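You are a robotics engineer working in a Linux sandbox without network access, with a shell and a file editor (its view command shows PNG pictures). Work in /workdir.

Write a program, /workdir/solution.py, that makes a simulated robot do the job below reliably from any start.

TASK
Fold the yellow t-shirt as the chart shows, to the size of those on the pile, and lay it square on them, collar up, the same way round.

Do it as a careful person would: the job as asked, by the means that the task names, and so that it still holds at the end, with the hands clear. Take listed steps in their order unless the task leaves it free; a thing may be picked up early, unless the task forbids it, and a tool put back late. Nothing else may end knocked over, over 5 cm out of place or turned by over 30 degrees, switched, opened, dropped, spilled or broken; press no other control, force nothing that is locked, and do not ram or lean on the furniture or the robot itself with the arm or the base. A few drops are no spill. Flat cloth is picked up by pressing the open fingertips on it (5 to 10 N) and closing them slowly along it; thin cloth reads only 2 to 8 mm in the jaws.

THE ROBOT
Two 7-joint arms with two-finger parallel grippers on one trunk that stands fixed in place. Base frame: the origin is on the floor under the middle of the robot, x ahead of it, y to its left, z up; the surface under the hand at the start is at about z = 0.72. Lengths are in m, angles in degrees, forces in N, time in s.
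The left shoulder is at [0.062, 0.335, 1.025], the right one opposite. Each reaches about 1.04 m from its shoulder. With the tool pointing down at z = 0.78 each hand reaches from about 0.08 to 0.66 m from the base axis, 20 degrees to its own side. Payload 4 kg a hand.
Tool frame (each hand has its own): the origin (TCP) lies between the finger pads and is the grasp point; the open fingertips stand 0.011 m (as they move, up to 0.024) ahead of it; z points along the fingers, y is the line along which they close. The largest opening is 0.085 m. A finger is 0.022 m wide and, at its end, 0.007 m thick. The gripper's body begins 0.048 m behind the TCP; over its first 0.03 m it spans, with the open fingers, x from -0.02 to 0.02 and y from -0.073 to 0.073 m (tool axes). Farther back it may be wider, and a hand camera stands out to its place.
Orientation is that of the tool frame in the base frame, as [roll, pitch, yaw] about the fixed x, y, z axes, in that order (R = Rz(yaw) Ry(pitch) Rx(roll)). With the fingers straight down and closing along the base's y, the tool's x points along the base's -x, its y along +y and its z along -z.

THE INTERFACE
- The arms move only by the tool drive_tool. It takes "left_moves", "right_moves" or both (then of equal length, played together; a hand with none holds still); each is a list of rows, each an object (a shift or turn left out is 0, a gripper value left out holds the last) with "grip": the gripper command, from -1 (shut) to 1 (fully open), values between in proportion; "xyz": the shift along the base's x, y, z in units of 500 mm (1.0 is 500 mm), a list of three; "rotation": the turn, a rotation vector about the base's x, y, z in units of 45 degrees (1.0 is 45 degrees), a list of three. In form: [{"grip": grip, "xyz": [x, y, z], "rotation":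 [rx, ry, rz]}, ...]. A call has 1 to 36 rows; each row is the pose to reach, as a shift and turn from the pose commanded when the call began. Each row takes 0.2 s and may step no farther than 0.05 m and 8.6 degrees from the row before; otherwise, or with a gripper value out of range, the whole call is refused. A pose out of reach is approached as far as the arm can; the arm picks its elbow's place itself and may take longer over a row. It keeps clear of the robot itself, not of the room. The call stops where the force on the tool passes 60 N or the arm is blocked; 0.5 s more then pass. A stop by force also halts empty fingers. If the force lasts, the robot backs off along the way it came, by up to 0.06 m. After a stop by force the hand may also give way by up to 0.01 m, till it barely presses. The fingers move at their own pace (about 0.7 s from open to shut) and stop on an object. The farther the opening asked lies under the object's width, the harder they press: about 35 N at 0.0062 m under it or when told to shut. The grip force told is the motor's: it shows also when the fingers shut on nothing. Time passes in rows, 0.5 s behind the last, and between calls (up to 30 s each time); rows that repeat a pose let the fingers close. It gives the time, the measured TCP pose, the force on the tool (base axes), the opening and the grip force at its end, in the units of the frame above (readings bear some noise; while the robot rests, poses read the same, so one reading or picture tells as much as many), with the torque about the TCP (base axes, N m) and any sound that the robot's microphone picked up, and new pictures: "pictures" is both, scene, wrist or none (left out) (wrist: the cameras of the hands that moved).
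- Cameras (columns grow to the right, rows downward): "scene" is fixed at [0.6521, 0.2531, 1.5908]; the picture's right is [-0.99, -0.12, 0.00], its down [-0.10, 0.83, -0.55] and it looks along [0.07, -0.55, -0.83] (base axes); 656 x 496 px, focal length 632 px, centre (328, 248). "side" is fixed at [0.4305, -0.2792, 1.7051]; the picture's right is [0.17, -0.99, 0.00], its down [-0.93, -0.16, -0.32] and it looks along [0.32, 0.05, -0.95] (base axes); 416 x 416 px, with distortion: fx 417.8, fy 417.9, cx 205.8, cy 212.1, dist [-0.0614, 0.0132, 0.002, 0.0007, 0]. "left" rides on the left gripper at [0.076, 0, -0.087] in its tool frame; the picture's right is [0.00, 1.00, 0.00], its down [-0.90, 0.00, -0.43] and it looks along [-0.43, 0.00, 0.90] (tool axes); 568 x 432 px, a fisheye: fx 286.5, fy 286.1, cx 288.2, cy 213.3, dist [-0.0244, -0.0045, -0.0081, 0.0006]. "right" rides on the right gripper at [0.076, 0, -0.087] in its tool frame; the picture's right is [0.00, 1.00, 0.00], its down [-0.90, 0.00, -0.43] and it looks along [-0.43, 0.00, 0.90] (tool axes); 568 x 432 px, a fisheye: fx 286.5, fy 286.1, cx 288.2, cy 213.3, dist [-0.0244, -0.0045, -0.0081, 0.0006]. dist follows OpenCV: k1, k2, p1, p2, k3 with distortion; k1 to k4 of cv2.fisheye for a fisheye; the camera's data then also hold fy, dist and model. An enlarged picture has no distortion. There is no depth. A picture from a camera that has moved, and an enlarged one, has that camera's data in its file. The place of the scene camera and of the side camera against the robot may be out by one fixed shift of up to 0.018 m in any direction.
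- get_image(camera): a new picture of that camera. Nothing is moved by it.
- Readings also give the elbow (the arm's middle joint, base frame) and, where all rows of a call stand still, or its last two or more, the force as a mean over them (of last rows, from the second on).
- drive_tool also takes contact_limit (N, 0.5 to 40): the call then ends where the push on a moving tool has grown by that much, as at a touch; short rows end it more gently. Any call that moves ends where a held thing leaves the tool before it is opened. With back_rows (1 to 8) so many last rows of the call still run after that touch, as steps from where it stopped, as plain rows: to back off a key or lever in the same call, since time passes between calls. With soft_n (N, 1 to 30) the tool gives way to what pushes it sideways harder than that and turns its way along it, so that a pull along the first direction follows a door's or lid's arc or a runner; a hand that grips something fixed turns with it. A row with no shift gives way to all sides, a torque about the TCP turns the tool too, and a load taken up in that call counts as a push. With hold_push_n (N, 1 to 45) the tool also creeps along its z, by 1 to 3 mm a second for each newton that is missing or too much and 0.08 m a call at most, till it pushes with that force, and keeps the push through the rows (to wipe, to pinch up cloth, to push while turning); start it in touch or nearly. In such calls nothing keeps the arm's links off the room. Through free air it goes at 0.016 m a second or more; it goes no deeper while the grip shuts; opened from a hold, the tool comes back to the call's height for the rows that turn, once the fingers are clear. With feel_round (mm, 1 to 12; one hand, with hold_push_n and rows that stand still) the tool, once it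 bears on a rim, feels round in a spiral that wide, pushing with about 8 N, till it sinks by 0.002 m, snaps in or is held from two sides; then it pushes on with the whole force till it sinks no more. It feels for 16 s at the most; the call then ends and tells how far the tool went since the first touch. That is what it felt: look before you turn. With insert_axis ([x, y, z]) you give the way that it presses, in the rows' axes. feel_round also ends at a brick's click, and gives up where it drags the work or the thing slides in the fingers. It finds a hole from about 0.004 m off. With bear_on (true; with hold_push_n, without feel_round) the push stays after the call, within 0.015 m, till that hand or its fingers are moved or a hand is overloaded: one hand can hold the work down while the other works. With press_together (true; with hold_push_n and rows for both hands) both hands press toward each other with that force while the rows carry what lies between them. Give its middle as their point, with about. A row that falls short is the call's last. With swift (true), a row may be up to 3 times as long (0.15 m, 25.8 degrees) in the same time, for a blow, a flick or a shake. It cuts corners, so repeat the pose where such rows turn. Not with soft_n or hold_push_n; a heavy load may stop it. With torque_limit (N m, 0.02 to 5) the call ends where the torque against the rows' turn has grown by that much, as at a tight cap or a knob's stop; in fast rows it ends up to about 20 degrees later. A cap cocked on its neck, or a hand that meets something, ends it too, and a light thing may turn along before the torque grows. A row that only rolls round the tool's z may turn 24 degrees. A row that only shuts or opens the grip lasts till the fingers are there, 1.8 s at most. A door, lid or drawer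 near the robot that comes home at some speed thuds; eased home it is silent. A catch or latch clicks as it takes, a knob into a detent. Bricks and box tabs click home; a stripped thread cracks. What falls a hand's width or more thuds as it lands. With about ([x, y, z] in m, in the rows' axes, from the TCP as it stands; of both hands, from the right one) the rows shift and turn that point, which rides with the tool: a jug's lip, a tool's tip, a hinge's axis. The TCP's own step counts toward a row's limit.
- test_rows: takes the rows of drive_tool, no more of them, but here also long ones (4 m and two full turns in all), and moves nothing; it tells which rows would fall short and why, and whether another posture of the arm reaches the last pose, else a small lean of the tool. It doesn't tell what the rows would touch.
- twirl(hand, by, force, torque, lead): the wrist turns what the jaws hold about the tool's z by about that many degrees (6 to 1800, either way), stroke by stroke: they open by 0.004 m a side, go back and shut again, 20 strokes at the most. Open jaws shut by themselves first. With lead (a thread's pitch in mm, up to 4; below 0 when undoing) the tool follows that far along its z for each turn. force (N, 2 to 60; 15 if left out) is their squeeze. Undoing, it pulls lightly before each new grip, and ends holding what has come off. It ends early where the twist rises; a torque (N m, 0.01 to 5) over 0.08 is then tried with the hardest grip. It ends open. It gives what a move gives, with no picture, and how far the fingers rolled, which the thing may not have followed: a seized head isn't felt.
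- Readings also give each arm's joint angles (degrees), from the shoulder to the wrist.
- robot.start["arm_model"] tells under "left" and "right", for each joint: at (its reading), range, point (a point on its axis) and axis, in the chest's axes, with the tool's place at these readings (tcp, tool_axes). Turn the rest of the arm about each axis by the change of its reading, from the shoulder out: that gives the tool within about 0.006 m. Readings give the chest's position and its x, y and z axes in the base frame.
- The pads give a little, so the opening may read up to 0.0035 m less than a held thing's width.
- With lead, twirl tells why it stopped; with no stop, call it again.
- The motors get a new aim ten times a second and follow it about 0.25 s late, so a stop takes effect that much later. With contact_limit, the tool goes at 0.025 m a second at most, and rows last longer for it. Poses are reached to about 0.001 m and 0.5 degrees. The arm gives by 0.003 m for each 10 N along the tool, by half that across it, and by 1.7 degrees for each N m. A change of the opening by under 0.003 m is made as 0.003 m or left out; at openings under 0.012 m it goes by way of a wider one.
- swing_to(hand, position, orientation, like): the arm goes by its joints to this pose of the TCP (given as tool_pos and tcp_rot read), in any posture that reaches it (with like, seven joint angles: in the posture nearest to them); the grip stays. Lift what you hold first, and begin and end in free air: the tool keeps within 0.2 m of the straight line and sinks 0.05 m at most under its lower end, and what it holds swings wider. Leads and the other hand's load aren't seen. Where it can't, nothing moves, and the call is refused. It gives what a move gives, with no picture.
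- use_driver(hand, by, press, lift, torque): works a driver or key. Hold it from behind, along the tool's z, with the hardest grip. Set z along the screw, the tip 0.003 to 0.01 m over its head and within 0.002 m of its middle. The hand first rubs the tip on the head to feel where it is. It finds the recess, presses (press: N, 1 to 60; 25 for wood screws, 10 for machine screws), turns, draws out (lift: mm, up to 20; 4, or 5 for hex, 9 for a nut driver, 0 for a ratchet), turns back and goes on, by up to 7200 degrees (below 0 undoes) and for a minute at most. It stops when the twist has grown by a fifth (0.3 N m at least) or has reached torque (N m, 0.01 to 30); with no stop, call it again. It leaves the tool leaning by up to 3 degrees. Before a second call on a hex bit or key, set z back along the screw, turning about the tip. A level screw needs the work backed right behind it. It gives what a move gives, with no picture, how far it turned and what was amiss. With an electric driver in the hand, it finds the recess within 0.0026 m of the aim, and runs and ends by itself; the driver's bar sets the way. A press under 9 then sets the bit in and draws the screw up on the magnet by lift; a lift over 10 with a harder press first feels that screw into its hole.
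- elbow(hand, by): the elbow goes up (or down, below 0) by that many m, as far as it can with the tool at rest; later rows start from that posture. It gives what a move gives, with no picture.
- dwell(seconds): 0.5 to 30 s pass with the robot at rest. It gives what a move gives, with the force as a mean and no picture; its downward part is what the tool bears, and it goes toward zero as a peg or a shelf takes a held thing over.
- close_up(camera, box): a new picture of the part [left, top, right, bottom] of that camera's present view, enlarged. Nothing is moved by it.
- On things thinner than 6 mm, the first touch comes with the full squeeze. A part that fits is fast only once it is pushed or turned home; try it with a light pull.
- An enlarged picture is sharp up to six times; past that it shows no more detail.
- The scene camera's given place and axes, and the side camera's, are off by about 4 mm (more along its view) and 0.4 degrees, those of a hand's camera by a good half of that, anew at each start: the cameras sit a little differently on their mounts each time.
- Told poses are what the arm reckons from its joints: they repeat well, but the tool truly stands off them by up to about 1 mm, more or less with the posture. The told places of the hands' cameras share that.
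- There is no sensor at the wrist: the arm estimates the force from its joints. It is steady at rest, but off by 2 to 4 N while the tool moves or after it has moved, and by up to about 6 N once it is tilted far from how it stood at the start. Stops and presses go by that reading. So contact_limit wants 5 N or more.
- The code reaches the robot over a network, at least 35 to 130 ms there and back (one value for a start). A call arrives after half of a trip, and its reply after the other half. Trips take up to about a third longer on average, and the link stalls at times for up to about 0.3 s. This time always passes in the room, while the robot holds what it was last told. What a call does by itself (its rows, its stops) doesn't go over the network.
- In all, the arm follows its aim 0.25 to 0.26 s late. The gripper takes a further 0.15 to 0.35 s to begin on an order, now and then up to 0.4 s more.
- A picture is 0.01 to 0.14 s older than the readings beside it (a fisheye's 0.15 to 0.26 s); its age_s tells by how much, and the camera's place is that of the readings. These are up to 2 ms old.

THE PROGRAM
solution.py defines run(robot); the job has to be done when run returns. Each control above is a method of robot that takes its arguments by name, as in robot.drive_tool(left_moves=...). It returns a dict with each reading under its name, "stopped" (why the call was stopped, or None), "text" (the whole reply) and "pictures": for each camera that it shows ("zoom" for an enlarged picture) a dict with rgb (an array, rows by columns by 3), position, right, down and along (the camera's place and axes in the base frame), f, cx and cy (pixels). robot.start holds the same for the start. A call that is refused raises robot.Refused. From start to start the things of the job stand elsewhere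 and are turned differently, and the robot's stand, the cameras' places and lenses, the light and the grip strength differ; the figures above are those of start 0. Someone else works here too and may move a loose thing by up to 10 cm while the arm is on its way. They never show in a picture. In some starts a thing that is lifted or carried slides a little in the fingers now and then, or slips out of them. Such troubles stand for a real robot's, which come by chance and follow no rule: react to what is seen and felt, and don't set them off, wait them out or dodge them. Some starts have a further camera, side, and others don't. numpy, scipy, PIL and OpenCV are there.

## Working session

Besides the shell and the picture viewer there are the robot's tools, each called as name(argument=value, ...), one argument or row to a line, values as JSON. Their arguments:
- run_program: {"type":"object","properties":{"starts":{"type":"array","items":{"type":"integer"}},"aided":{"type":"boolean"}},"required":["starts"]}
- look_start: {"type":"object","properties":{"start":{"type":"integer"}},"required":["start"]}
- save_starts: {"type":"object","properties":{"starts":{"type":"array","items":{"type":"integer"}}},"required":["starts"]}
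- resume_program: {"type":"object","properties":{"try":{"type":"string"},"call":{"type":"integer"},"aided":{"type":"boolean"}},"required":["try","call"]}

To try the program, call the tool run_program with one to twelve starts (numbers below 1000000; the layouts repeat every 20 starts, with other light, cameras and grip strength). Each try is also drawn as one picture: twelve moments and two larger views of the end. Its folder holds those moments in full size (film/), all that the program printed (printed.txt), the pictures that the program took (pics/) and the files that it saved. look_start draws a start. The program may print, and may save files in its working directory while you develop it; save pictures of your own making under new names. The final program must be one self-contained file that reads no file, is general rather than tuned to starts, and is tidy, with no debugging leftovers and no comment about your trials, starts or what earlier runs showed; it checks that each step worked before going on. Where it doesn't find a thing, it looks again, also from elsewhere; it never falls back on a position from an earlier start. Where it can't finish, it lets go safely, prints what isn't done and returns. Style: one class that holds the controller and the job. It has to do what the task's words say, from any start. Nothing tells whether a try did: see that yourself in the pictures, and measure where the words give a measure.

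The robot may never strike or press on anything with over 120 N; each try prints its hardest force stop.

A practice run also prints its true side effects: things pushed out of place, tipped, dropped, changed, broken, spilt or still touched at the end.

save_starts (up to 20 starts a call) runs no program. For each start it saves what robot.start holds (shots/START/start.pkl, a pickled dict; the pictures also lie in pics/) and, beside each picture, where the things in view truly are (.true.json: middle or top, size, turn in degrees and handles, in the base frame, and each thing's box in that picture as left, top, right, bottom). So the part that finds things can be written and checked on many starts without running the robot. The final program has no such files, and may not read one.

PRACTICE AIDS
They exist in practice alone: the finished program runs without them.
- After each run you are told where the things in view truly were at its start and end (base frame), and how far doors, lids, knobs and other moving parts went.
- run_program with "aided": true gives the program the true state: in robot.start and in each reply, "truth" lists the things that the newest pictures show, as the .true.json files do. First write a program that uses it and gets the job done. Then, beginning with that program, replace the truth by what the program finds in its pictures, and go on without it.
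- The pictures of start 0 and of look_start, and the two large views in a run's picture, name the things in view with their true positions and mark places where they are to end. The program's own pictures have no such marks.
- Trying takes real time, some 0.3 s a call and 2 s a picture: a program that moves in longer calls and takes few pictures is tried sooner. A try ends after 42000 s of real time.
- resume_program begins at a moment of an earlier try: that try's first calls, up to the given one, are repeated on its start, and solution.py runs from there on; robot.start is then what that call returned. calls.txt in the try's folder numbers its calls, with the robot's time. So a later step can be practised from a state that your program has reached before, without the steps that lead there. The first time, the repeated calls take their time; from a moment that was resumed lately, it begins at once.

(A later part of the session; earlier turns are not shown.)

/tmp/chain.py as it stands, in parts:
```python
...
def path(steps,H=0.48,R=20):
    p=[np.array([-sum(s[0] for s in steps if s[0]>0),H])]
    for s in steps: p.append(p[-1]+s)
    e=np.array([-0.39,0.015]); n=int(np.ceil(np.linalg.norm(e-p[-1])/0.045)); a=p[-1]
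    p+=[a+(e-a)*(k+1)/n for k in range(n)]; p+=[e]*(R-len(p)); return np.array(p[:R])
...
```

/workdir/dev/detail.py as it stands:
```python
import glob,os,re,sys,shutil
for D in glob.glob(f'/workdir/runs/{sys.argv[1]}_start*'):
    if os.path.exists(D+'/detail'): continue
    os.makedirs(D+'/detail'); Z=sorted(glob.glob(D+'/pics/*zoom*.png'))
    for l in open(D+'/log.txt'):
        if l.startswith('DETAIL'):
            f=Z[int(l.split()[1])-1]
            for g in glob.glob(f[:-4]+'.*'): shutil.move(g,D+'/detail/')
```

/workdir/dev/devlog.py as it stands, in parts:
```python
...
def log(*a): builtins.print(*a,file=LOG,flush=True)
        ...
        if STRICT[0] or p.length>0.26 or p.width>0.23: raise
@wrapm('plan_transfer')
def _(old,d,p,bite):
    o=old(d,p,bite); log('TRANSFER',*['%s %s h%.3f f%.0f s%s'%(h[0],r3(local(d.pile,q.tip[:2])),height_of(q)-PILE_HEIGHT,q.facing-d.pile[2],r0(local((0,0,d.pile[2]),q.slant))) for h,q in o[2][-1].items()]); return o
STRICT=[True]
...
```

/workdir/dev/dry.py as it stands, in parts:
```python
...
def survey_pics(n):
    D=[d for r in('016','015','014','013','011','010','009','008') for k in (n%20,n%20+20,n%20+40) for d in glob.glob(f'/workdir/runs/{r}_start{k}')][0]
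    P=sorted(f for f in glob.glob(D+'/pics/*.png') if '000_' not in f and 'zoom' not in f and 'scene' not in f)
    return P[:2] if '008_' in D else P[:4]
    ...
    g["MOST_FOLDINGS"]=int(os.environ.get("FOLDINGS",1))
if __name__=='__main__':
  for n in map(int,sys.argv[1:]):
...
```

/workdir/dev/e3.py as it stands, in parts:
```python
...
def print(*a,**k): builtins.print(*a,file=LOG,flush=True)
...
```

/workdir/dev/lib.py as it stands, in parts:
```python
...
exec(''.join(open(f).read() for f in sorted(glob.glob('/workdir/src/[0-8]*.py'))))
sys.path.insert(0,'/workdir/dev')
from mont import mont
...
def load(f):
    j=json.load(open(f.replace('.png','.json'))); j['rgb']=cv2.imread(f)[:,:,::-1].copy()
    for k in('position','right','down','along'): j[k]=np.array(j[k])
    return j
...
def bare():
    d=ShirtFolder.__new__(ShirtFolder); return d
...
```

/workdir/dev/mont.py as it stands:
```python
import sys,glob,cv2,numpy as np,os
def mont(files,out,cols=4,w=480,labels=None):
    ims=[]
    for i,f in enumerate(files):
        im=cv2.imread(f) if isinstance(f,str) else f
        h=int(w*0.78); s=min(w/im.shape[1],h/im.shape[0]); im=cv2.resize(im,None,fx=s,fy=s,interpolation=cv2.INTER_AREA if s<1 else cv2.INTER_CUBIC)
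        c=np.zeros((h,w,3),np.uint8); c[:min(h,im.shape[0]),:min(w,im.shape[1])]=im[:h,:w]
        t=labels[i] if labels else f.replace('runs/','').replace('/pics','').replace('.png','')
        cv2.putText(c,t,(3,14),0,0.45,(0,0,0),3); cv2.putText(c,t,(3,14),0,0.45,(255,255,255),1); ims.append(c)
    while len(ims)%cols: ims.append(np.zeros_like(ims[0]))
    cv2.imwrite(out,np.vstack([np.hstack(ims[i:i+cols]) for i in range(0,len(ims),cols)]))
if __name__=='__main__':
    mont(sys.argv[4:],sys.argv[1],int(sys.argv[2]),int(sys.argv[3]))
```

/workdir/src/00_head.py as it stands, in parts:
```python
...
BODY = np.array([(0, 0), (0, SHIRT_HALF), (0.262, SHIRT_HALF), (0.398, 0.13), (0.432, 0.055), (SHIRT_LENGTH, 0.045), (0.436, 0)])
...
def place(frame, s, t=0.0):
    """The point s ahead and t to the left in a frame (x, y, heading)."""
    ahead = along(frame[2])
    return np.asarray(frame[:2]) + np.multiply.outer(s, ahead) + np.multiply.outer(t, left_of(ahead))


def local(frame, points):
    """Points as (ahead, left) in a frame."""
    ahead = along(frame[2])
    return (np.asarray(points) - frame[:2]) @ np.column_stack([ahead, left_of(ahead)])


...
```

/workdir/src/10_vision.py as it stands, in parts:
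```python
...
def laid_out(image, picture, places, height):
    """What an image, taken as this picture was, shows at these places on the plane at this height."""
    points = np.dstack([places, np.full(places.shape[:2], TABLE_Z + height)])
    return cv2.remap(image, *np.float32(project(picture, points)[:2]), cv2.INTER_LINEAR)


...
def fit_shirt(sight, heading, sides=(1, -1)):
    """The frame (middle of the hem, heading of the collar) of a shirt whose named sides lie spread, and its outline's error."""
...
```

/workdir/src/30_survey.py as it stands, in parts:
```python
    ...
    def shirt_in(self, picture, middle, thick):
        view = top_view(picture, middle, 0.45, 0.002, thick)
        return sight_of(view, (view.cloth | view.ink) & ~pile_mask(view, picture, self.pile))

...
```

run_program(
  starts=[109,116,123,114,115,102,117,105,100,101,104,106],
  aided=true,
)

```text
start 109: the program ran to its end; ended at 374 s after 175 calls; force stops 0; side effects: none; picture: runs/021_start109/film.png
truly, at the start (base frame, m): yellow t-shirt middle [0.721, 0.411, 0.746], its own corners (two of the hem, then the upper outer ends) [[0.74, 0.409, 0.721], [0.693, 0.456, 0.721], [0.662, 0.486, 0.725], [0.803, 0.357, 0.721]], the middle of its top edge [0.692, 0.522, 0.721], 24% lying open; folded yellow t-shirt middle [0.702, 0.081, 0.751], turned -71.0 degrees; folded yellow t-shirt middle [0.715, 0.08, 0.73], turned -74.0 degrees
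truly, at the end (base frame, m): yellow t-shirt middle [0.697, 0.076, 0.775], its own corners (two of the hem, then the upper outer ends) [[0.776, 0.142, 0.773], [0.788, 0.063, 0.772], [0.777, 0.062, 0.783], [0.664, 0.116, 0.77]], the middle of its top edge [0.798, 0.126, 0.767], 27% lying open; folded yellow t-shirt middle [0.702, 0.081, 0.751], turned -71.0 degrees; folded yellow t-shirt middle [0.715, 0.08, 0.73], turned -74.0 degrees

start 116: the program ran to its end; ended at 416 s after 156 calls; force stops 0; side effects: print tee is still touched; picture: runs/021_start116/film.png
truly, at the start (base frame, m): yellow t-shirt middle [0.67, 0.355, 0.746], its own corners (two of the hem, then the upper outer ends) [[0.689, 0.356, 0.721], [0.635, 0.395, 0.721], [0.6, 0.42, 0.725], [0.76, 0.314, 0.721]], the middle of its top edge [0.624, 0.46, 0.721], 24% lying open; folded yellow t-shirt middle [0.738, 0.114, 0.751], turned -89.0 degrees
truly, at the end (base frame, m): yellow t-shirt middle [0.546, 0.568, 0.736], its own corners (two of the hem, then the upper outer ends) [[0.555, 0.403, 0.729], [0.494, 0.436, 0.721], [0.614, 0.64, 0.749], [0.6, 0.522, 0.729]], the middle of its top edge [0.602, 0.697, 0.728], 27% lying open; folded yellow t-shirt middle [0.738, 0.114, 0.751], turned -89.0 degrees; folded yellow t-shirt middle [0.748, 0.106, 0.73], turned -92.0 degrees

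start 123: the program ran to its end; ended at 411 s after 176 calls; force stops 0; side effects: none; picture: runs/021_start123/film.png
truly, at the start (base frame, m): yellow t-shirt middle [0.713, -0.34, 0.746], its own corners (two of the hem, then the upper outer ends) [[0.724, -0.355, 0.721], [0.727, -0.288, 0.721], [0.729, -0.246, 0.725], [0.728, -0.438, 0.721]], the middle of its top edge [0.776, -0.243, 0.721], 24% lying open; folded yellow t-shirt middle [0.521, -0.565, 0.751], turned -131.0 degrees; folded yellow t-shirt middle [0.527, -0.578, 0.73], turned -133.0 degrees
truly, at the end (base frame, m): yellow t-shirt middle [0.536, -0.565, 0.774], its own corners (two of the hem, then the upper outer ends) [[0.641, -0.62, 0.777], [0.541, -0.627, 0.781], [0.535, -0.623, 0.772], [0.59, -0.544, 0.778]], the middle of its top edge [0.597, -0.635, 0.77], 25% lying open; folded yellow t-shirt middle [0.521, -0.565, 0.751], turned -131.0 degrees; folded yellow t-shirt middle [0.527, -0.578, 0.73], turned -133.0 degrees

start 114: the program ran to its end; ended at 469 s after 200 calls; force stops 0; side effects: print tee is still touched; picture: runs/021_start114/film.png
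truly, at the start (base frame, m): yellow t-shirt middle [0.652, 0.41, 0.746], its own corners (two of the hem, then the upper outer ends) [[0.67, 0.406, 0.721], [0.628, 0.458, 0.721], [0.6, 0.49, 0.725], [0.728, 0.348, 0.721]], the middle of its top edge [0.633, 0.524, 0.721], 24% lying open
truly, at the end (base frame, m): yellow t-shirt middle [0.724, 0.421, 0.727], its own corners (two of the hem, then the upper outer ends) [[0.507, 0.382, 0.737], [0.517, 0.548, 0.732], [0.837, 0.479, 0.74], [0.845, 0.424, 0.74]], the middle of its top edge [0.917, 0.419, 0.722], 59% lying open; folded yellow t-shirt middle [0.703, 0.064, 0.751], turned -121.0 degrees; folded yellow t-shirt middle [0.706, 0.057, 0.73], turned -124.0 degrees

start 115: the program ran to its end; ended at 431 s after 188 calls; force stops 0; side effects: none; picture: runs/021_start115/film.png
truly, at the start (base frame, m): yellow t-shirt middle [0.653, 0.385, 0.746], its own corners (two of the hem, then the upper outer ends) [[0.667, 0.373, 0.721], [0.654, 0.439, 0.721], [0.645, 0.48, 0.725], [0.691, 0.294, 0.721]], the middle of its top edge [0.69, 0.494, 0.721], 24% lying open
truly, at the end (base frame, m): yellow t-shirt middle [0.552, 0.429, 0.732], its own corners (two of the hem, then the upper outer ends) [[0.556, 0.284, 0.746], [0.601, 0.252, 0.727], [0.579, 0.408, 0.753], [0.514, 0.606, 0.752]], the middle of its top edge [0.577, 0.563, 0.738], 47% lying open; folded yellow t-shirt middle [0.733, 0.058, 0.751], turned -106.0 degrees; folded yellow t-shirt middle [0.74, 0.048, 0.73], turned -109.0 degrees

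start 102: the program ran to its end; ended at 237 s after 120 calls; force stops 0; side effects: none; picture: runs/021_start102/film.png
truly, at the start (base frame, m): yellow t-shirt middle [0.688, 0.31, 0.746], its own corners (two of the hem, then the upper outer ends) [[0.704, 0.3, 0.721], [0.681, 0.363, 0.721], [0.666, 0.402, 0.725], [0.74, 0.226, 0.721]], the middle of its top edge [0.708, 0.423, 0.721], 24% lying open
truly, at the end (base frame, m): yellow t-shirt middle [0.714, -0.041, 0.774], its own corners (two of the hem, then the upper outer ends) [[0.817, -0.024, 0.773], [0.786, -0.074, 0.772], [0.726, -0.115, 0.771], [0.705, -0.048, 0.774]], the middle of its top edge [0.818, -0.039, 0.768], 28% lying open; folded yellow t-shirt middle [0.723, -0.043, 0.751], turned -93.0 degrees; folded yellow t-shirt middle [0.733, -0.055, 0.73], turned -96.0 degrees

start 117: the program ran to its end; ended at 449 s after 220 calls; force stops 0; side effects: print tee is still touched; picture: runs/021_start117/film.png
truly, at the start (base frame, m): yellow t-shirt middle [0.638, -0.212, 0.746], its own corners (two of the hem, then the upper outer ends) [[0.645, -0.229, 0.721], [0.663, -0.165, 0.721], [0.674, -0.124, 0.725], [0.63, -0.31, 0.721]], the middle of its top edge [0.72, -0.132, 0.721], 24% lying open; folded yellow t-shirt middle [0.499, -0.426, 0.751], turned -144.0 degrees; folded yellow t-shirt middle [0.494, -0.442, 0.73], turned -147.0 degrees; folding chart middle [0.708, -0.741, 0.853], turned -115.0 degrees
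truly, at the end (base frame, m): yellow t-shirt middle [0.733, -0.271, 0.729], its own corners (two of the hem, then the upper outer ends) [[0.641, -0.083, 0.722], [0.73, -0.173, 0.752], [0.694, -0.505, 0.731], [0.818, -0.116, 0.72]], the middle of its top edge [0.825, -0.378, 0.722], 58% lying open; folded yellow t-shirt middle [0.491, -0.443, 0.73], turned -147.0 degrees; folded yellow t-shirt middle [0.479, -0.436, 0.751], turned -144.0 degrees; folding chart middle [0.708, -0.741, 0.853], turned -115.0 degrees

start 105: the program ran to its end; ended at 401 s after 174 calls; force stops 0; side effects: print tee is still touched; picture: runs/021_start105/film.png
truly, at the start (base frame, m): yellow t-shirt middle [0.684, -0.244, 0.746], its own corners (two of the hem, then the upper outer ends) [[0.689, -0.262, 0.721], [0.715, -0.2, 0.721], [0.73, -0.161, 0.725], [0.665, -0.341, 0.721]], the middle of its top edge [0.775, -0.174, 0.721], 24% lying open; folded yellow t-shirt middle [0.451, -0.47, 0.751], turned -133.0 degrees; folded yellow t-shirt middle [0.454, -0.483, 0.73], turned -135.0 degrees; folding chart middle [0.825, -0.595, 0.853], turned -155.0 degrees
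truly, at the end (base frame, m): yellow t-shirt middle [0.849, -0.226, 1.061], its own corners (two of the hem, then the upper outer ends) [[0.725, -0.114, 1.035], [0.765, -0.069, 1.138], [0.884, -0.409, 1.14], [0.912, -0.248, 0.856]], the middle of its top edge [0.908, -0.365, 1.088], 23% lying open

start 100: the program ran to its end; ended at 388 s after 169 calls; force stops 0; side effects: none; picture: runs/021_start100/film.png
truly, at the start (base frame, m): yellow t-shirt middle [0.665, -0.122, 0.746], its own corners (two of the hem, then the upper outer ends) [[0.681, -0.131, 0.721], [0.656, -0.069, 0.721], [0.64, -0.03, 0.725], [0.719, -0.205, 0.721]], the middle of its top edge [0.682, -0.008, 0.721], 24% lying open; folded yellow t-shirt middle [0.693, -0.445, 0.751], turned -105.0 degrees; folded yellow t-shirt middle [0.701, -0.457, 0.73], turned -107.0 degrees
truly, at the end (base frame, m): yellow t-shirt middle [0.83, -0.001, 0.726], its own corners (two of the hem, then the upper outer ends) [[0.615, -0.141, 0.729], [0.63, 0.161, 0.722], [0.974, 0.201, 0.735], [0.924, -0.238, 0.731]], the middle of its top edge [0.871, 0.002, 0.726], 75% lying open; folding chart middle [1.063, -0.416, 0.853], turned -107.0 degrees; folded yellow t-shirt middle [0.693, -0.445, 0.751], turned -105.0 degrees; folded yellow t-shirt middle [0.701, -0.457, 0.73], turned -107.0 degrees

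start 101: the program ran to its end; ended at 408 s after 168 calls; force stops 0; side effects: none; picture: runs/021_start101/film.png
truly, at the start (base frame, m): yellow t-shirt middle [0.603, -0.242, 0.746], its own corners (two of the hem, then the upper outer ends) [[0.61, -0.259, 0.721], [0.63, -0.195, 0.721], [0.642, -0.155, 0.725], [0.594, -0.34, 0.721]], the middle of its top edge [0.688, -0.164, 0.721], 24% lying open; folded yellow t-shirt middle [0.4, -0.53, 0.751], turned -118.0 degrees; folded yellow t-shirt middle [0.409, -0.539, 0.73], turned -121.0 degrees; folding chart middle [0.652, -0.799, 0.853], turned -123.0 degrees
truly, at the end (base frame, m): yellow t-shirt middle [0.393, -0.522, 0.774], its own corners (two of the hem, then the upper outer ends) [[0.486, -0.55, 0.776], [0.461, -0.588, 0.774], [0.385, -0.545, 0.776], [0.424, -0.497, 0.776]], the middle of its top edge [0.483, -0.576, 0.765], 26% lying open; folded yellow t-shirt middle [0.4, -0.53, 0.751], turned -118.0 degrees; folded yellow t-shirt middle [0.409, -0.539, 0.73], turned -121.0 degrees

start 104: the program ran to its end; ended at 392 s after 175 calls; force stops 0; side effects: none; picture: runs/021_start104/film.png
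truly, at the start (base frame, m): yellow t-shirt middle [0.606, -0.263, 0.746], its own corners (two of the hem, then the upper outer ends) [[0.614, -0.28, 0.721], [0.629, -0.215, 0.721], [0.638, -0.174, 0.725], [0.604, -0.362, 0.721]], the middle of its top edge [0.684, -0.179, 0.721], 24% lying open; folded yellow t-shirt middle [0.401, -0.587, 0.751], turned -145.0 degrees; folded yellow t-shirt middle [0.397, -0.603, 0.73], turned -147.0 degrees; folding chart middle [0.623, -0.838, 0.853], turned -117.0 degrees
truly, at the end (base frame, m): yellow t-shirt middle [0.69, -0.308, 0.73], its own corners (two of the hem, then the upper outer ends) [[0.538, -0.086, 0.732], [0.79, -0.188, 0.724], [0.749, -0.492, 0.735], [0.769, -0.205, 0.73]], the middle of its top edge [0.791, -0.423, 0.722], 46% lying open; folded yellow t-shirt middle [0.401, -0.587, 0.751], turned -145.0 degrees; folded yellow t-shirt middle [0.397, -0.603, 0.73], turned -147.0 degrees; folding chart middle [0.623, -0.838, 0.853], turned -117.0 degrees

start 106: the program ran to its end; ended at 401 s after 186 calls; force stops 0; side effects: print tee is still touched; picture: runs/021_start106/film.png
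truly, at the start (base frame, m): yellow t-shirt middle [0.654, -0.073, 0.746], its own corners (two of the hem, then the upper outer ends) [[0.672, -0.078, 0.721], [0.635, -0.023, 0.721], [0.611, 0.012, 0.725], [0.724, -0.143, 0.721]], the middle of its top edge [0.648, 0.042, 0.721], 24% lying open; folded yellow t-shirt middle [0.664, -0.294, 0.751], turned -70.0 degrees; folded yellow t-shirt middle [0.677, -0.296, 0.73], turned -72.0 degrees
truly, at the end (base frame, m): yellow t-shirt middle [0.857, 0.186, 1.092], its own corners (two of the hem, then the upper outer ends) [[0.943, 0.017, 0.969], [0.882, 0.001, 1.186], [0.918, 0.238, 1.171], [0.824, 0.289, 0.884]], the middle of its top edge [0.913, 0.26, 1.106], 21% lying open
```

```bash
cd /workdir && python3 dev/detail.py 021; for d in runs/021_start*; do echo "== $d"; grep -E "^(HOLD|STRIP|PACKET|OVER|SETBACK|END|TIMEUP|Trace)|top_z" $d/log.txt | awk '/^HOLD/{printf "%s ",$2; next} /^STACK end/{match($0,/top_z.: [0-9.]+/); print "   " substr($0,RSTART,RLENGTH); next} /^STACK/{next} /^PACKET|^STRIP/{printf "%s%s%s ",substr($1,1,1),$3,$5; next} {print "\n  " substr($0,1,190)}' | grep -v '^$'; done
```

```text
== runs/021_start100
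H T F T F S(.420,.178)(4,2,10,2) P(.227,.177)(1,1,11,3) P(.230,.179)(3,1,9,3) 
  OVER (-5,-7,15,3) True 8241 H (16,16,16) edges (-23,-31,-20,-34,13,23,1,1) neck (127,11) smooth False square [False, False, True] 107 min
   top_z': 0.81
  OVER (-5,-7,-17,-7) True 0 126 min
N N T 
  TIMEUP
== runs/021_start101
H T F T F T F S(.421,.181)(1,4,9,5) P(.226,.177)(3,7,8,3) P(.229,.180)(4,6,8,4) 
  OVER (3,-7,-14,5) True 8218 H (18,30,30) edges (3,-1,-10,-7,-49,-18,4,-7) neck (90,-3) smooth True square [False, False, False] 137 min
   top_z': 0.826
  OVER (-0,-7,-2,5) True 9329 H (10,10,12) edges (-3,-3,-12,-7,7,1,5,-7) neck (102,11) smooth False square [True, True, True] 146 min
   top_z': 0.796
  END 146 min
== runs/021_start102
H T F S(.415,.186)(8,6,14,3) P(.222,.188)(4,5,15,2) P(.224,.193)(2,4,14,4) 
  OVER (-5,2,-10,15) True 9691 H (8,12,14) edges (-6,-5,-4,-2,-3,-20,11,7) neck (86,13) smooth True square [True, True, True] 80 min
   top_z': 0.804
  OVER (-3,2,-5,14) True 10104 H (8,10,10) edges (-4,-5,-6,-2,5,-3,13,7) neck (93,13) smooth False square [True, True, True] 91 min
   top_z': 0.794
  END 91 min
== runs/021_start104
H T F T F S(.413,.185)(8,4,12,6) P(.230,.183)(5,2,12,6) P(.234,.185)(2,2,11,5) 
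  OVER (-5,2,-13,17) True 8673 H (10,12,12) edges (-16,-14,1,-11,-12,-23,-4,10) neck (90,43) smooth False square [False, False, False] 119 min
   top_z': 0.809
  OVER (-5,-5,-15,-7) True 0 132 min
N N 
  TIMEUP
== runs/021_start105
H T F S(.420,.186)(16,4,13,8) P(.223,.185)(3,8,13,4) P(.227,.184)(2,5,15,5) 
  OVER (3,3,-4,10) True 9435 H (14,18,20) edges (2,-7,-5,1,-14,-6,-5,5) neck (93,30) smooth False square [False, False, False] 90 min
   top_z': 0.808
  OVER (-6,-7,-15,-8) True 0 107 min
N N N N N 
  TIMEUP
== runs/021_start106
H T F T F 
  SETBACK the cloth has slipped out of the fingers
S(.425,.172)(6,10,12,4) P(.228,.173)(3,4,12,3) P(.232,.176)(4,4,12,4) 
  OVER (-6,7,18,-1) True 9626 H (12,16,16) edges (-9,-14,-10,7,-1,21,-1,-8) neck (112,15) smooth True square [False, True, True] 105 min
   top_z': 0.808
  OVER (-6,8,20,-1) True 9622 H (8,8,8) edges (-8,-11,-19,8,6,30,-2,-8) neck (115,13) smooth False square [False, False, False] 117 min
   top_z': 0.794
  OVER (-6,-9,-16,-6) True 0 131 min
N 
  SETBACK the fingers have missed the cloth
N F 
  TIMEUP
== runs/021_start109
slide H T F F F F F S(.412,.193)(4,3,10,4) P(.225,.192)(5,4,10,2) P(.228,.193)(6,3,8,4) 
  OVER (2,6,-15,3) True 8888 H (20,32,32) edges (-7,0,4,-2,-17,-26,-3,1) neck None smooth True square [False, False, False] 131 min
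   top_z': 0.825
  OVER (-3,5,0,2) True 9670 H (6,8,8) edges (-8,-4,3,0,7,4,-5,1) neck (100,7) smooth False square [True, True, True] 141 min
   top_z': 0.795
  END 141 min
== runs/021_start114
H T F T F S(.412,.205)(15,9,10,7) P(.236,.209)(6,5,11,3) P(.234,.215)(8,7,14,4) 
  SETBACK the shirt is not folded square and to the pile's size
  OVER (-6,-4,-14,-10) True 0 92 min
N 
  SETBACK the cloth has slipped out of the fingers
N N T F 
  TIMEUP
== runs/021_start115
H T F T F S(.423,.183)(10,5,13,6) P(.221,.180)(3,3,13,2) P(.222,.181)(4,2,13,4) 
  OVER (2,-4,-14,2) True 9088 H (16,16,16) edges (-5,1,-5,-11,-14,-5,-3,1) neck (88,34) smooth False square [False, False, False] 105 min
   top_z': 0.805
  OVER (-4,-6,-14,-5) True 0 118 min
N N N N 
  TIMEUP
== runs/021_start116
H T F F S(.419,.167)(6,9,10,9) 
  SETBACK an arm fell short
  OVER (-4,-6,-17,-10) True 0 67 min
slide slide slide slide slide slide N 
  TIMEUP
== runs/021_start117
H T F S(.408,.200)(7,7,13,7) P(.235,.200)(8,6,12,4) P(.231,.204)(5,6,11,2) 
  OVER (-5,8,2,17) True 10040 H (16,20,20) edges (-10,-12,6,4,-12,8,14,13) neck (102,0) smooth True square [False, True, True] 90 min
   top_z': 0.814
  OVER (-4,7,15,18) True 10851 H (10,12,12) edges (-9,-13,6,6,9,24,12,12) neck (121,-2) smooth True square [False, False, True] 99 min
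   top_z': 0.798
  OVER (-5,6,15,19) True 10868 H (10,12,12) edges (-9,-13,6,6,10,24,11,12) neck (121,-3) smooth True square [False, False, True] 109 min
   top_z': 0.797
  OVER (-5,-3,-13,-7) True 0 123 min
N 
  SETBACK the fingers have missed the cloth
N N N 
  TIMEUP
== runs/021_start123
H T F T F T F S(.406,.182)(5,4,13,6) P(.221,.176)(4,5,13,3) P(.225,.177)(5,3,12,3) 
  OVER (-6,-5,11,11) True 8824 H (22,32,32) edges (-16,-19,-12,-9,-13,6,12,2) neck (102,0) smooth True square [False, False, False] 135 min
   top_z': 0.824
  OVER (-6,-5,12,10) True 9346 H (6,8,10) edges (-16,-18,-14,-6,13,15,11,2) neck (112,9) smooth False square [True, True, True] 143 min
   top_z': 0.794
  END 143 min
```

```bash
cd /workdir && python3 dev/stackview2.py '021_.*' | cut -c1-150; grep -B8 -A12 "SETBACK an arm" runs/021_start116/log.txt | cut -c1-330
```

```text
021_100:0 top 23 H 16 | edges -23 -31 -20 -34  13  23   1   1 | beyond  -5  -7  15   3 | neck 127  11 - [0, 0, 0, 1]
021_101:0 top 39 H 30 | edges   3  -1 -10  -7 -49 -18   4  -7 | beyond   3  -7 -14   5 | neck  90  -3 S [0, 0, 0, 0]
021_101:1 top  9 H 10 | edges  -3  -3 -12  -7   7   1   5  -7 | beyond  -0  -7  -2   5 | neck 102  11 - [1, 1, 1, 1]
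021_102:0 top 17 H 12 | edges  -6  -5  -4  -2  -3 -20  11   7 | beyond  -5   2 -10  15 | neck  86  13 S [1, 1, 1, 1]
021_102:1 top  7 H 10 | edges  -4  -5  -6  -2   5  -3  13   7 | beyond  -3   2  -5  14 | neck  93  13 - [1, 1, 1, 1]
021_104:0 top 22 H 12 | edges -16 -14   1 -11 -12 -23  -4  10 | beyond  -5   2 -13  17 | neck  90  43 - [0, 0, 0, 0]
021_105:0 top 21 H 18 | edges   2  -7  -5   1 -14  -6  -5   5 | beyond   3   3  -4  10 | neck  93  30 - [0, 0, 0, 0]
021_106:0 top 21 H 16 | edges  -9 -14 -10   7  -1  21  -1  -8 | beyond  -6   7  18  -1 | neck 112  15 S [0, 0, 1, 1]
021_106:1 top  7 H  8 | edges  -8 -11 -19   8   6  30  -2  -8 | beyond  -6   8  20  -1 | neck 115  13 - [0, 0, 0, 0]
021_109:0 top 38 H 32 | edges  -7   0   4  -2 -17 -26  -3   1 | beyond   2   6 -15   3 | neck None S [0, 0, 0, 0]
021_109:1 top  8 H  8 | edges  -8  -4   3   0   7   4  -5   1 | beyond  -3   5   0   2 | neck 100   7 - [1, 1, 1, 1]
021_115:0 top 18 H 16 | edges  -5   1  -5 -11 -14  -5  -3   1 | beyond   2  -4 -14   2 | neck  88  34 - [0, 0, 0, 0]
021_117:0 top 27 H 20 | edges -10 -12   6   4 -12   8  14  13 | beyond  -5   8   2  17 | neck 102   0 S [0, 0, 1, 1]
021_117:1 top 11 H 12 | edges  -9 -13   6   6   9  24  12  12 | beyond  -4   7  15  18 | neck 121  -2 S [0, 0, 0, 1]
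021_117:2 top 10 H 12 | edges  -9 -13   6   6  10  24  11  12 | beyond  -5   6  15  19 | neck 121  -3 S [0, 0, 0, 1]
021_123:0 top 37 H 32 | edges -16 -19 -12  -9 -13   6  12   2 | beyond  -6  -5  11  11 | neck 102   0 S [0, 0, 0, 0]
021_123:1 top  7 H  8 | edges -16 -18 -14  -6  13  15  11   2 | beyond  -6  -5  12  10 | neck 112   9 - [1, 1, 1, 1]
 look_from 9r 14s t=172 L(.516,.434,1.140) F(1,0,1) w85.2 J(-6,5,13,87,-9,68,21) R(.549,-.101,1.039) F(1,1,2) w82.8 J(6,28,-32,75,17,72,-12)
TRUTH side open 0.48 top 0.761 own ['(.009,-.005)', '(.047,.032)', '(.331,.059)', '(.342,-.031)'] neck (.432,.006)
EDGES 1 ['(77,84,91,95,90,89,87,86,84,83,82)', '(71,74,76,79,78,78,77,78,80,83,85)'] () hem 0.015
STRIP (.703,.453,-.003) (.419,.167) over (6,9,10,9)
GRIPS r f90 s(4,32) l f90 s(4,-14)
 approach 16r 15s t=178 R(.498,.396,.756) F(0,-0,3) w58.0 J(42,77,-42,39,31,42,28) L(.498,.515,.753) F(1,0,1) w58.5 J(-19,47,22,97,-39,51,-26)
 pinch 11r 96s t=180 R(.524,.396,.729) F(-3,-0,4) w5.3 J(42,82,-43,32,30,44,33) L(.497,.517,.722) F(-43,-4,15) w36.7 J(-19,51,22,95,-40,52,-27)
  !! ['(.524,.396,.726)', '(.524,.516,.722)'] None | left joints allow a turn about the tool's z of: [280.0, -160.0] right joints allow a turn about the tool's z of: [230.0, -150.0]
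SETBACK an arm fell short
 let_go 5r 48s t=183 L(.524,.517,.773) F(2,0,2) w40.5 J(-17,47,24,92,-38,56,-30) R(.525,.396,.777) F(-1,-0,1) w40.5 J(42,79,-46,30,32,50,32)
  !! ['(.497,.517,.772)', '(.524,.396,.779)'] None | left joints allow a turn about the tool's z of: [280.0, -160.0] right joints allow a turn about the tool's z of: [220.0, -150.0]
 look_from 17r 16s t=187 L(.685,.227,.999) F(1,-0,2) w85.2 J(10,29,4,81,-9,46,16) R(.591,-.230,1.041) F(2,1,1) w85.2 J(-7,27,-29,74,15,71,-11)
 look_from 5r 5s t=189 L(.560,.172,.997) F(2,-1,1) w85.2 J(22,12,6,112,-3,23,3) R(.596,-.265,1.040) F(0,2,2) w85.2 J(-10,27,-28,75,14,71,-10)
 look_from 5r 7s t=193 L(.631,.056,.999) F(-1,-1,0) w85.2 J(33,29,9,81,-1,45,-8) R(.596,-.264,1.040) F(1,0,0) w85.2 J(-10,27,-28,74,14,71,-10)
 look_from 4r 5s t=196 L(.658,.142,1.059) F(0,-0,1) w85.2 J(22,25,7,75,-5,54,4) R(.596,-.264,1.040) F(1,0,1) w85.2 J(-10,27,-28,74,14,71,-10)
OVER (-4,-6,-17,-10) True 0 67 min
TRUTH cleared open 0.48 top 0.76 own ['(.010,.003)', '(.041,.026)', '(.322,.063)', '(.332,-.027)'] neck (.423,.009)
STACK cleared centre (-.022,.340) corners ['(-.239,.416)', '(-.241,.268)', '(.158,.251)', '(.169,.410)'] neck (.171,.323) {'top_z': 0.76, 'lies_open': 0.48} [('(-.003,-.002)', -1), ('(.007,-.010)', -4)]
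 swing 12s t=202 left True (-35,4,-6,96,1,54,-0) 
 swing 10s t=205 right True (40,4,-12,96,1,54,-1) 
 survey 3r 5s t=206 L(.582,.618,1.097) F(-0,-0,-0) w85.2 J(-37,11,-9,101,4,23,-4) R(.441,.129,1.098) F(-1,-0,1) w85.2 J(41,11,-10,101,6,24,-5)
```

View /tmp/a.png

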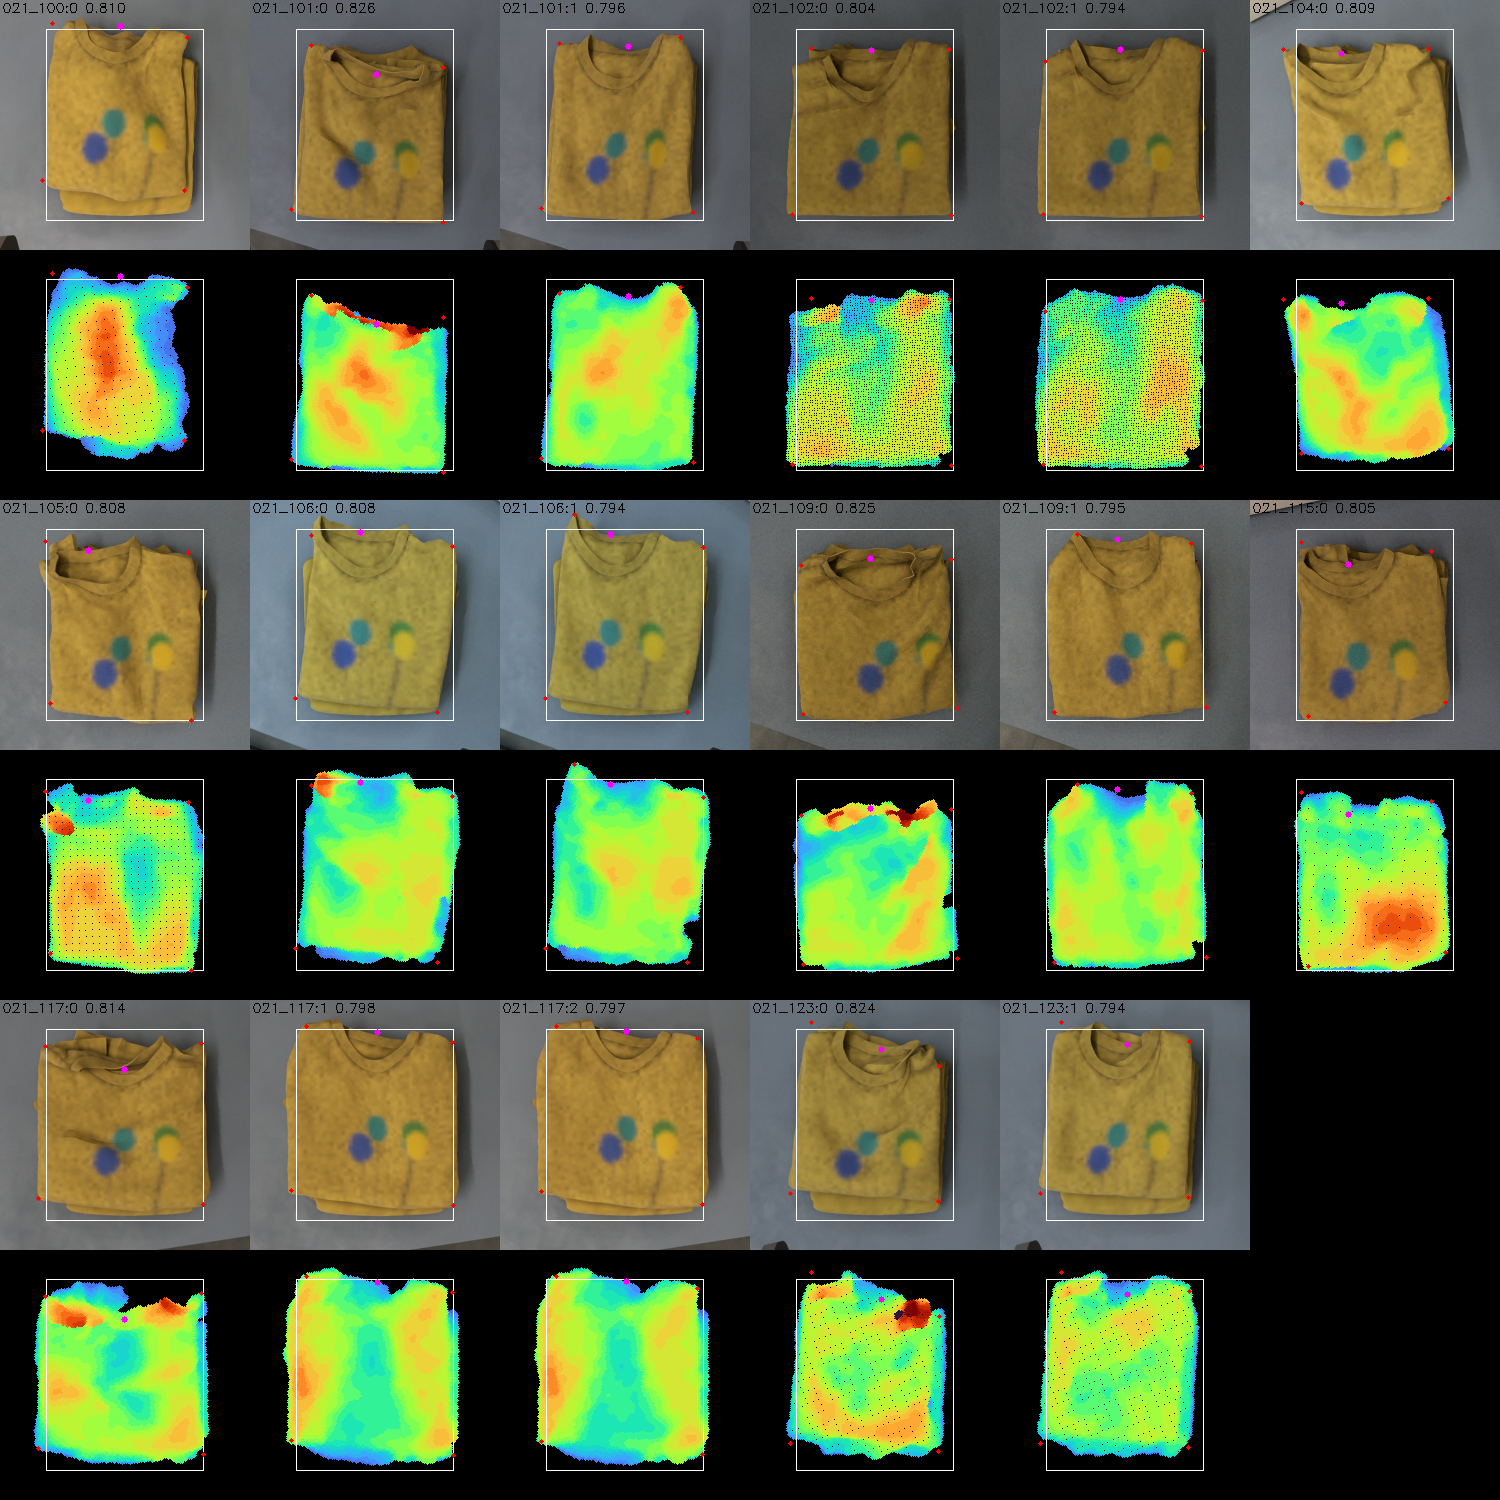

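```bash
cd /workdir && cat > /tmp/nk.py <<'E'
import sys; sys.path.insert(0,'/workdir/dev')
from lib import *
nums=lambda s:[np.array(list(map(float,x.split(',')))) for x in re.findall(r'\((-?[\d.]+(?:,-?[\d.]+)+)\)',s)]
ROWS=[]
for D in sorted(glob.glob('/workdir/runs/0[12][0-9]_start*')):
    if D.split('/')[-1]<'019': continue
    r={}; T=None; lane=None
    for l in open(D+'/log.txt'):
        if l.startswith('PILE '): lane=nums(l)[2]; edge=nums(l)[1]
        if l.startswith('TRUTH'): N=nums(l); T=place(lane,*np.array(N).T)
        if l.startswith('FIT True'):
            fr=np.append(place(lane,*nums(l)[0]),lane[2]+float(l.split()[3])); r=dict(name=D.split('/')[-1].replace('_start','_'),lane=lane,edge=edge,frame=fr,fit=local(fr,T),err=float(l.split()[5]),sides=[])
        if l.startswith('EDGES') and r: r['sides'].append((int(l.split()[1]),nums(l),local(r['frame'],T)))
        if l.startswith('STRIP') and r: r['strip']=local(nums(l)[0],T); r['sbox']=nums(l)
        if l.startswith('PACKET') and r: r.setdefault('packet',[]).append((local(nums(l)[0],T),nums(l)))
        if l.startswith('TRANSFER') and r: r['transfer']=nums(l)
        if l.startswith('STACK end') and r and 'stack' not in r: r['stack']=nums(l); ROWS.append(r)
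if __name__=='__main__':
  for r in ROWS:
    S=r['stack']; mid=np.mean([c[1] for c in S[1:5]]); f=lambda *a:' '.join('%4.0f'%(1000*x) for x in a)
    print(r['name'].ljust(8),'err %.1f'%(1000*r['err']),'| fit neck',f(r['fit'][4][1]),'hem',f(*r['fit'][:2,1]),'slv',f(*r['fit'][2:4,1]),'| strip',f(r['strip'][4][1],r['sbox'][1][1]),'| packet',f(*[p[0][4][1] for p in r['packet'][:2]]),'| stack',f(-(S[5][1]-mid),-S[5][1]))
E
python3 /tmp/nk.py
```

```text
019_167  err 7.3 | fit neck   -3 hem -156  137 slv  153 -204 | strip  -13  186 | packet  -16   -3 | stack   -9   -5
019_62   err 7.1 | fit neck   10 hem -139  153 slv  158 -222 | strip   -1  181 | packet   -6    2 | stack    8   -1
019_65   err 6.8 | fit neck   -2 hem -150  148 slv  168 -153 | strip   -8  184 | packet   -3    2 | stack   -2    1
019_66   err 5.4 | fit neck   -5 hem -145  139 slv  205 -156 | strip  -31  188 | packet  -37  -30 | stack  -47  -45
019_71   err 6.5 | fit neck   18 hem -160  133 slv  158 -184 | strip   15  192 | packet   14   11 | stack    4    4
019_74   err 6.6 | fit neck   -3 hem -161  155 slv  161 -180 | strip  -13  198 | packet  -20  -13 | stack  -18  -18
019_78   err 7.8 | fit neck   -5 hem -148  154 slv  177 -209 | strip  -20  207 | packet  -15  -13 | stack  -21  -16
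019_89   err 5.5 | fit neck   -3 hem -150  150 slv  132 -185 | strip    4  188 | packet   -5    7 | stack   -2    6
020_103  err 3.4 | fit neck    2 hem -157  154 slv  218 -133 | strip    0  205 | packet   -5   -4 | stack    6    6
020_68   err 6.8 | fit neck   -5 hem -142  138 slv  168 -176 | strip  -11  180 | packet  -11   -2 | stack   -6   -9
020_70   err 7.7 | fit neck    2 hem -158  150 slv  171 -169 | strip   -3  165 | packet   -4    3 | stack   12   14
020_72   err 6.0 | fit neck  -11 hem -161  147 slv  213 -183 | strip   -9  193 | packet  -10   -0 | stack    1    2
020_75   err 5.9 | fit neck   -7 hem -157  146 slv  143 -188 | strip   -4  187 | packet  -14   -9 | stack   -8  -12
020_75   err 8.1 | fit neck   13 hem -114  147 slv  181 -208 | strip   18  176 | packet    3   14 | stack    5   14
020_79   err 5.8 | fit neck  -10 hem -151  147 slv  189 -169 | strip   -7  196 | packet   -6   -8 | stack  -10   -9
020_79   err 6.5 | fit neck    4 hem -145  153 slv  186 -170 | strip   -0  177 | packet   -4    4 | stack   -7   -8
020_94   err 5.6 | fit neck    2 hem -151  158 slv  167 -204 | strip   11  193 | packet   10   13 | stack   13   11
020_97   err 6.7 | fit neck   -9 hem -151  137 slv  189 -184 | strip  -23  190 | packet  -15   -7 | stack   -5   -6
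021_100  err 7.4 | fit neck   -3 hem -161  144 slv  163 -168 | strip   -4  178 | packet   -7   -4 | stack    4   -6
021_101  err 5.7 | fit neck   -0 hem -147  155 slv  176 -176 | strip   -5  181 | packet   -3   -0 | stack    5    2
021_102  err 7.3 | fit neck   -8 hem -144  139 slv  139 -206 | strip  -10  186 | packet  -12   -8 | stack   -5   -4
021_104  err 7.3 | fit neck  -19 hem -151  149 slv  192 -180 | strip  -35  185 | packet  -35  -26 | stack  -28  -40
021_105  err 6.9 | fit neck  -28 hem -127  124 slv  184 -163 | strip  -36  186 | packet  -30  -32 | stack  -36  -44
021_106  err 7.9 | fit neck  -12 hem -165  148 slv  168 -173 | strip  -36  172 | packet  -32  -25 | stack  -16  -17
021_109  err 5.2 | fit neck  -11 hem -145  137 slv  118 -169 | strip  -12  193 | packet  -14   -8 | stack  -10   -6
021_115  err 7.8 | fit neck  -22 hem -158  143 slv  140 -231 | strip  -23  183 | packet  -27  -19 | stack  -28  -32
021_117  err 7.0 | fit neck  -11 hem -137  129 slv  144 -141 | strip  -14  200 | packet  -14   -5 | stack    3    0
021_123  err 5.9 | fit neck   -2 hem -151  150 slv  188 -161 | strip   -2  182 | packet   -3   -8 | stack   14    8
```

```bash
cd /workdir && cat dev/seq2.py | head -40; python3 dev/seq2.py 2>&1 | tail -3
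```

```text
import sys; sys.path.insert(0,'/workdir/dev')
from lib import *
from seq import laneview
def sheet(D,first=0,last=99,cols=4,res=0.0014,out='/tmp/a.png',s0=-0.12,s1=0.5,half=0.29):
    L,pile,notes=pickle.load(open(D+'/notes.pkl','rb'))[:3]
    Z=sorted(glob.glob(D+'/pics/*zoom.png')); ims=[]
    for i,f in enumerate(Z):
        if i<first or i>last or i>=len(notes): continue
        n=notes[i]; fr=n.get('frame',L)
        if n['tag'] in('end',) and 'frame' not in n: fr=np.append(place(pile,-0.2),pile[2])
        im,px=laneview(load(f),fr,res,s0,s1,half); im=np.clip(im*(150/np.percentile(im[...,0],80)),0,255).astype('u1')
        for q in n['spots']: cv2.circle(im,px(q),4,(0,0,255),1)
        cv2.putText(im,f"{D[-9:]} {i} {n['tag']}",(3,14),0,0.5,(0,0,0),1); ims.append(im)
    while len(ims)%cols: ims.append(ims[0]*0)
    im=np.vstack([np.hstack(ims[i:i+cols]) for i in range(0,len(ims),cols)])
    if out: cv2.imwrite(out,im)
    return im
if __name__=='__main__':
    a=sys.argv; sheet('/workdir/runs/'+a[1],*map(int,a[2:5]))
    a=sys.argv; sheet('/workdir/runs/'+a[1],*map(int,a[2:5]))
                                       ~^^^
IndexError: list index out of range
```

```bash
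cd /workdir && cat > dev/ready.py <<'E'
import sys; sys.path.insert(0,'/workdir/dev')
from lib import *
nums=lambda s:[np.array(list(map(float,x.split(',')))) for x in re.findall(r'\((-?[\d.]+(?:,-?[\d.]+)+)\)',s)]
def items(first='016'):
    """every see_shirt picture with truth"""
    out=[]
    for D in sorted(glob.glob('/workdir/runs/0[12][0-9]_start*')):
        if D.split('/')[-1]<first: continue
        P=sorted(glob.glob(D+'/pics/*.png')); Z=[i for i,f in enumerate(P) if 'zoom' in f]; k=-1; it=None
        for l in open(D+'/log.txt'):
            if l.startswith('PILE '): pile,edge,lane=nums(l)[:3]
            if l.startswith('TRUTH'):
                k+=1; N=nums(l)
                if len(N)<5 or k>=len(Z): it=None; continue
                it=dict(name=D.split('/')[-1].replace('_start','_'),k=k,tag=l.split()[1],file=P[Z[k]-1],zoom=P[Z[k]],pile=pile,edge=edge,lane=lane,T=place(lane,*np.array(N).T),ready=None); out.append(it)
            if l.startswith('FIT') and it: it['ready']=l.split()[1]=='True'
    return out
def sight(it,thick=0.004):
    d=bare(); d.pile,d.edge,d.lane=it['pile'],it['edge'],it['lane']; p=load(it['file']); return d,p,d.shirt_in(p,place(d.lane,0.21),thick)
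if __name__=='__main__':
    T=[]
    for it in items():
        if it['ready'] and any(re.fullmatch(a,it['name']) for a in sys.argv[1:]):
            d,p,s=sight(it); fr,e=fit_shirt(s,d.lane[2]); res=0.0014
            S,Tt=np.meshgrid(np.arange(0.48,-0.03,-res),np.arange(0.26,-0.26,-res),indexing='ij'); im=laid_out(p['rgb'][:,:,::-1].copy(),p,place(fr,S,Tt),0.004)
            px=lambda P:np.round((np.array([.26,.48])-np.asarray(P)[:,::-1])/res).astype(np.int32)
            cv2.polylines(im,[px(np.vstack([BODY,BODY[::-1]*(1,-1)]))],True,(255,255,255),1)
            for q in px(local(fr,it['T'])): cv2.circle(im,tuple(map(int,q)),3,(0,0,255),-1)
            cv2.putText(im,it['name'],(2,12),0,.45,(0,0,0),1); T.append(im)
    while len(T)%4: T.append(T[0]*0)
    cv2.imwrite('/tmp/a.png',np.vstack([np.hstack(T[i:i+4]) for i in range(0,len(T),4)]))
E
python3 dev/ready.py '021_.*'
```

```text
(no output)
```

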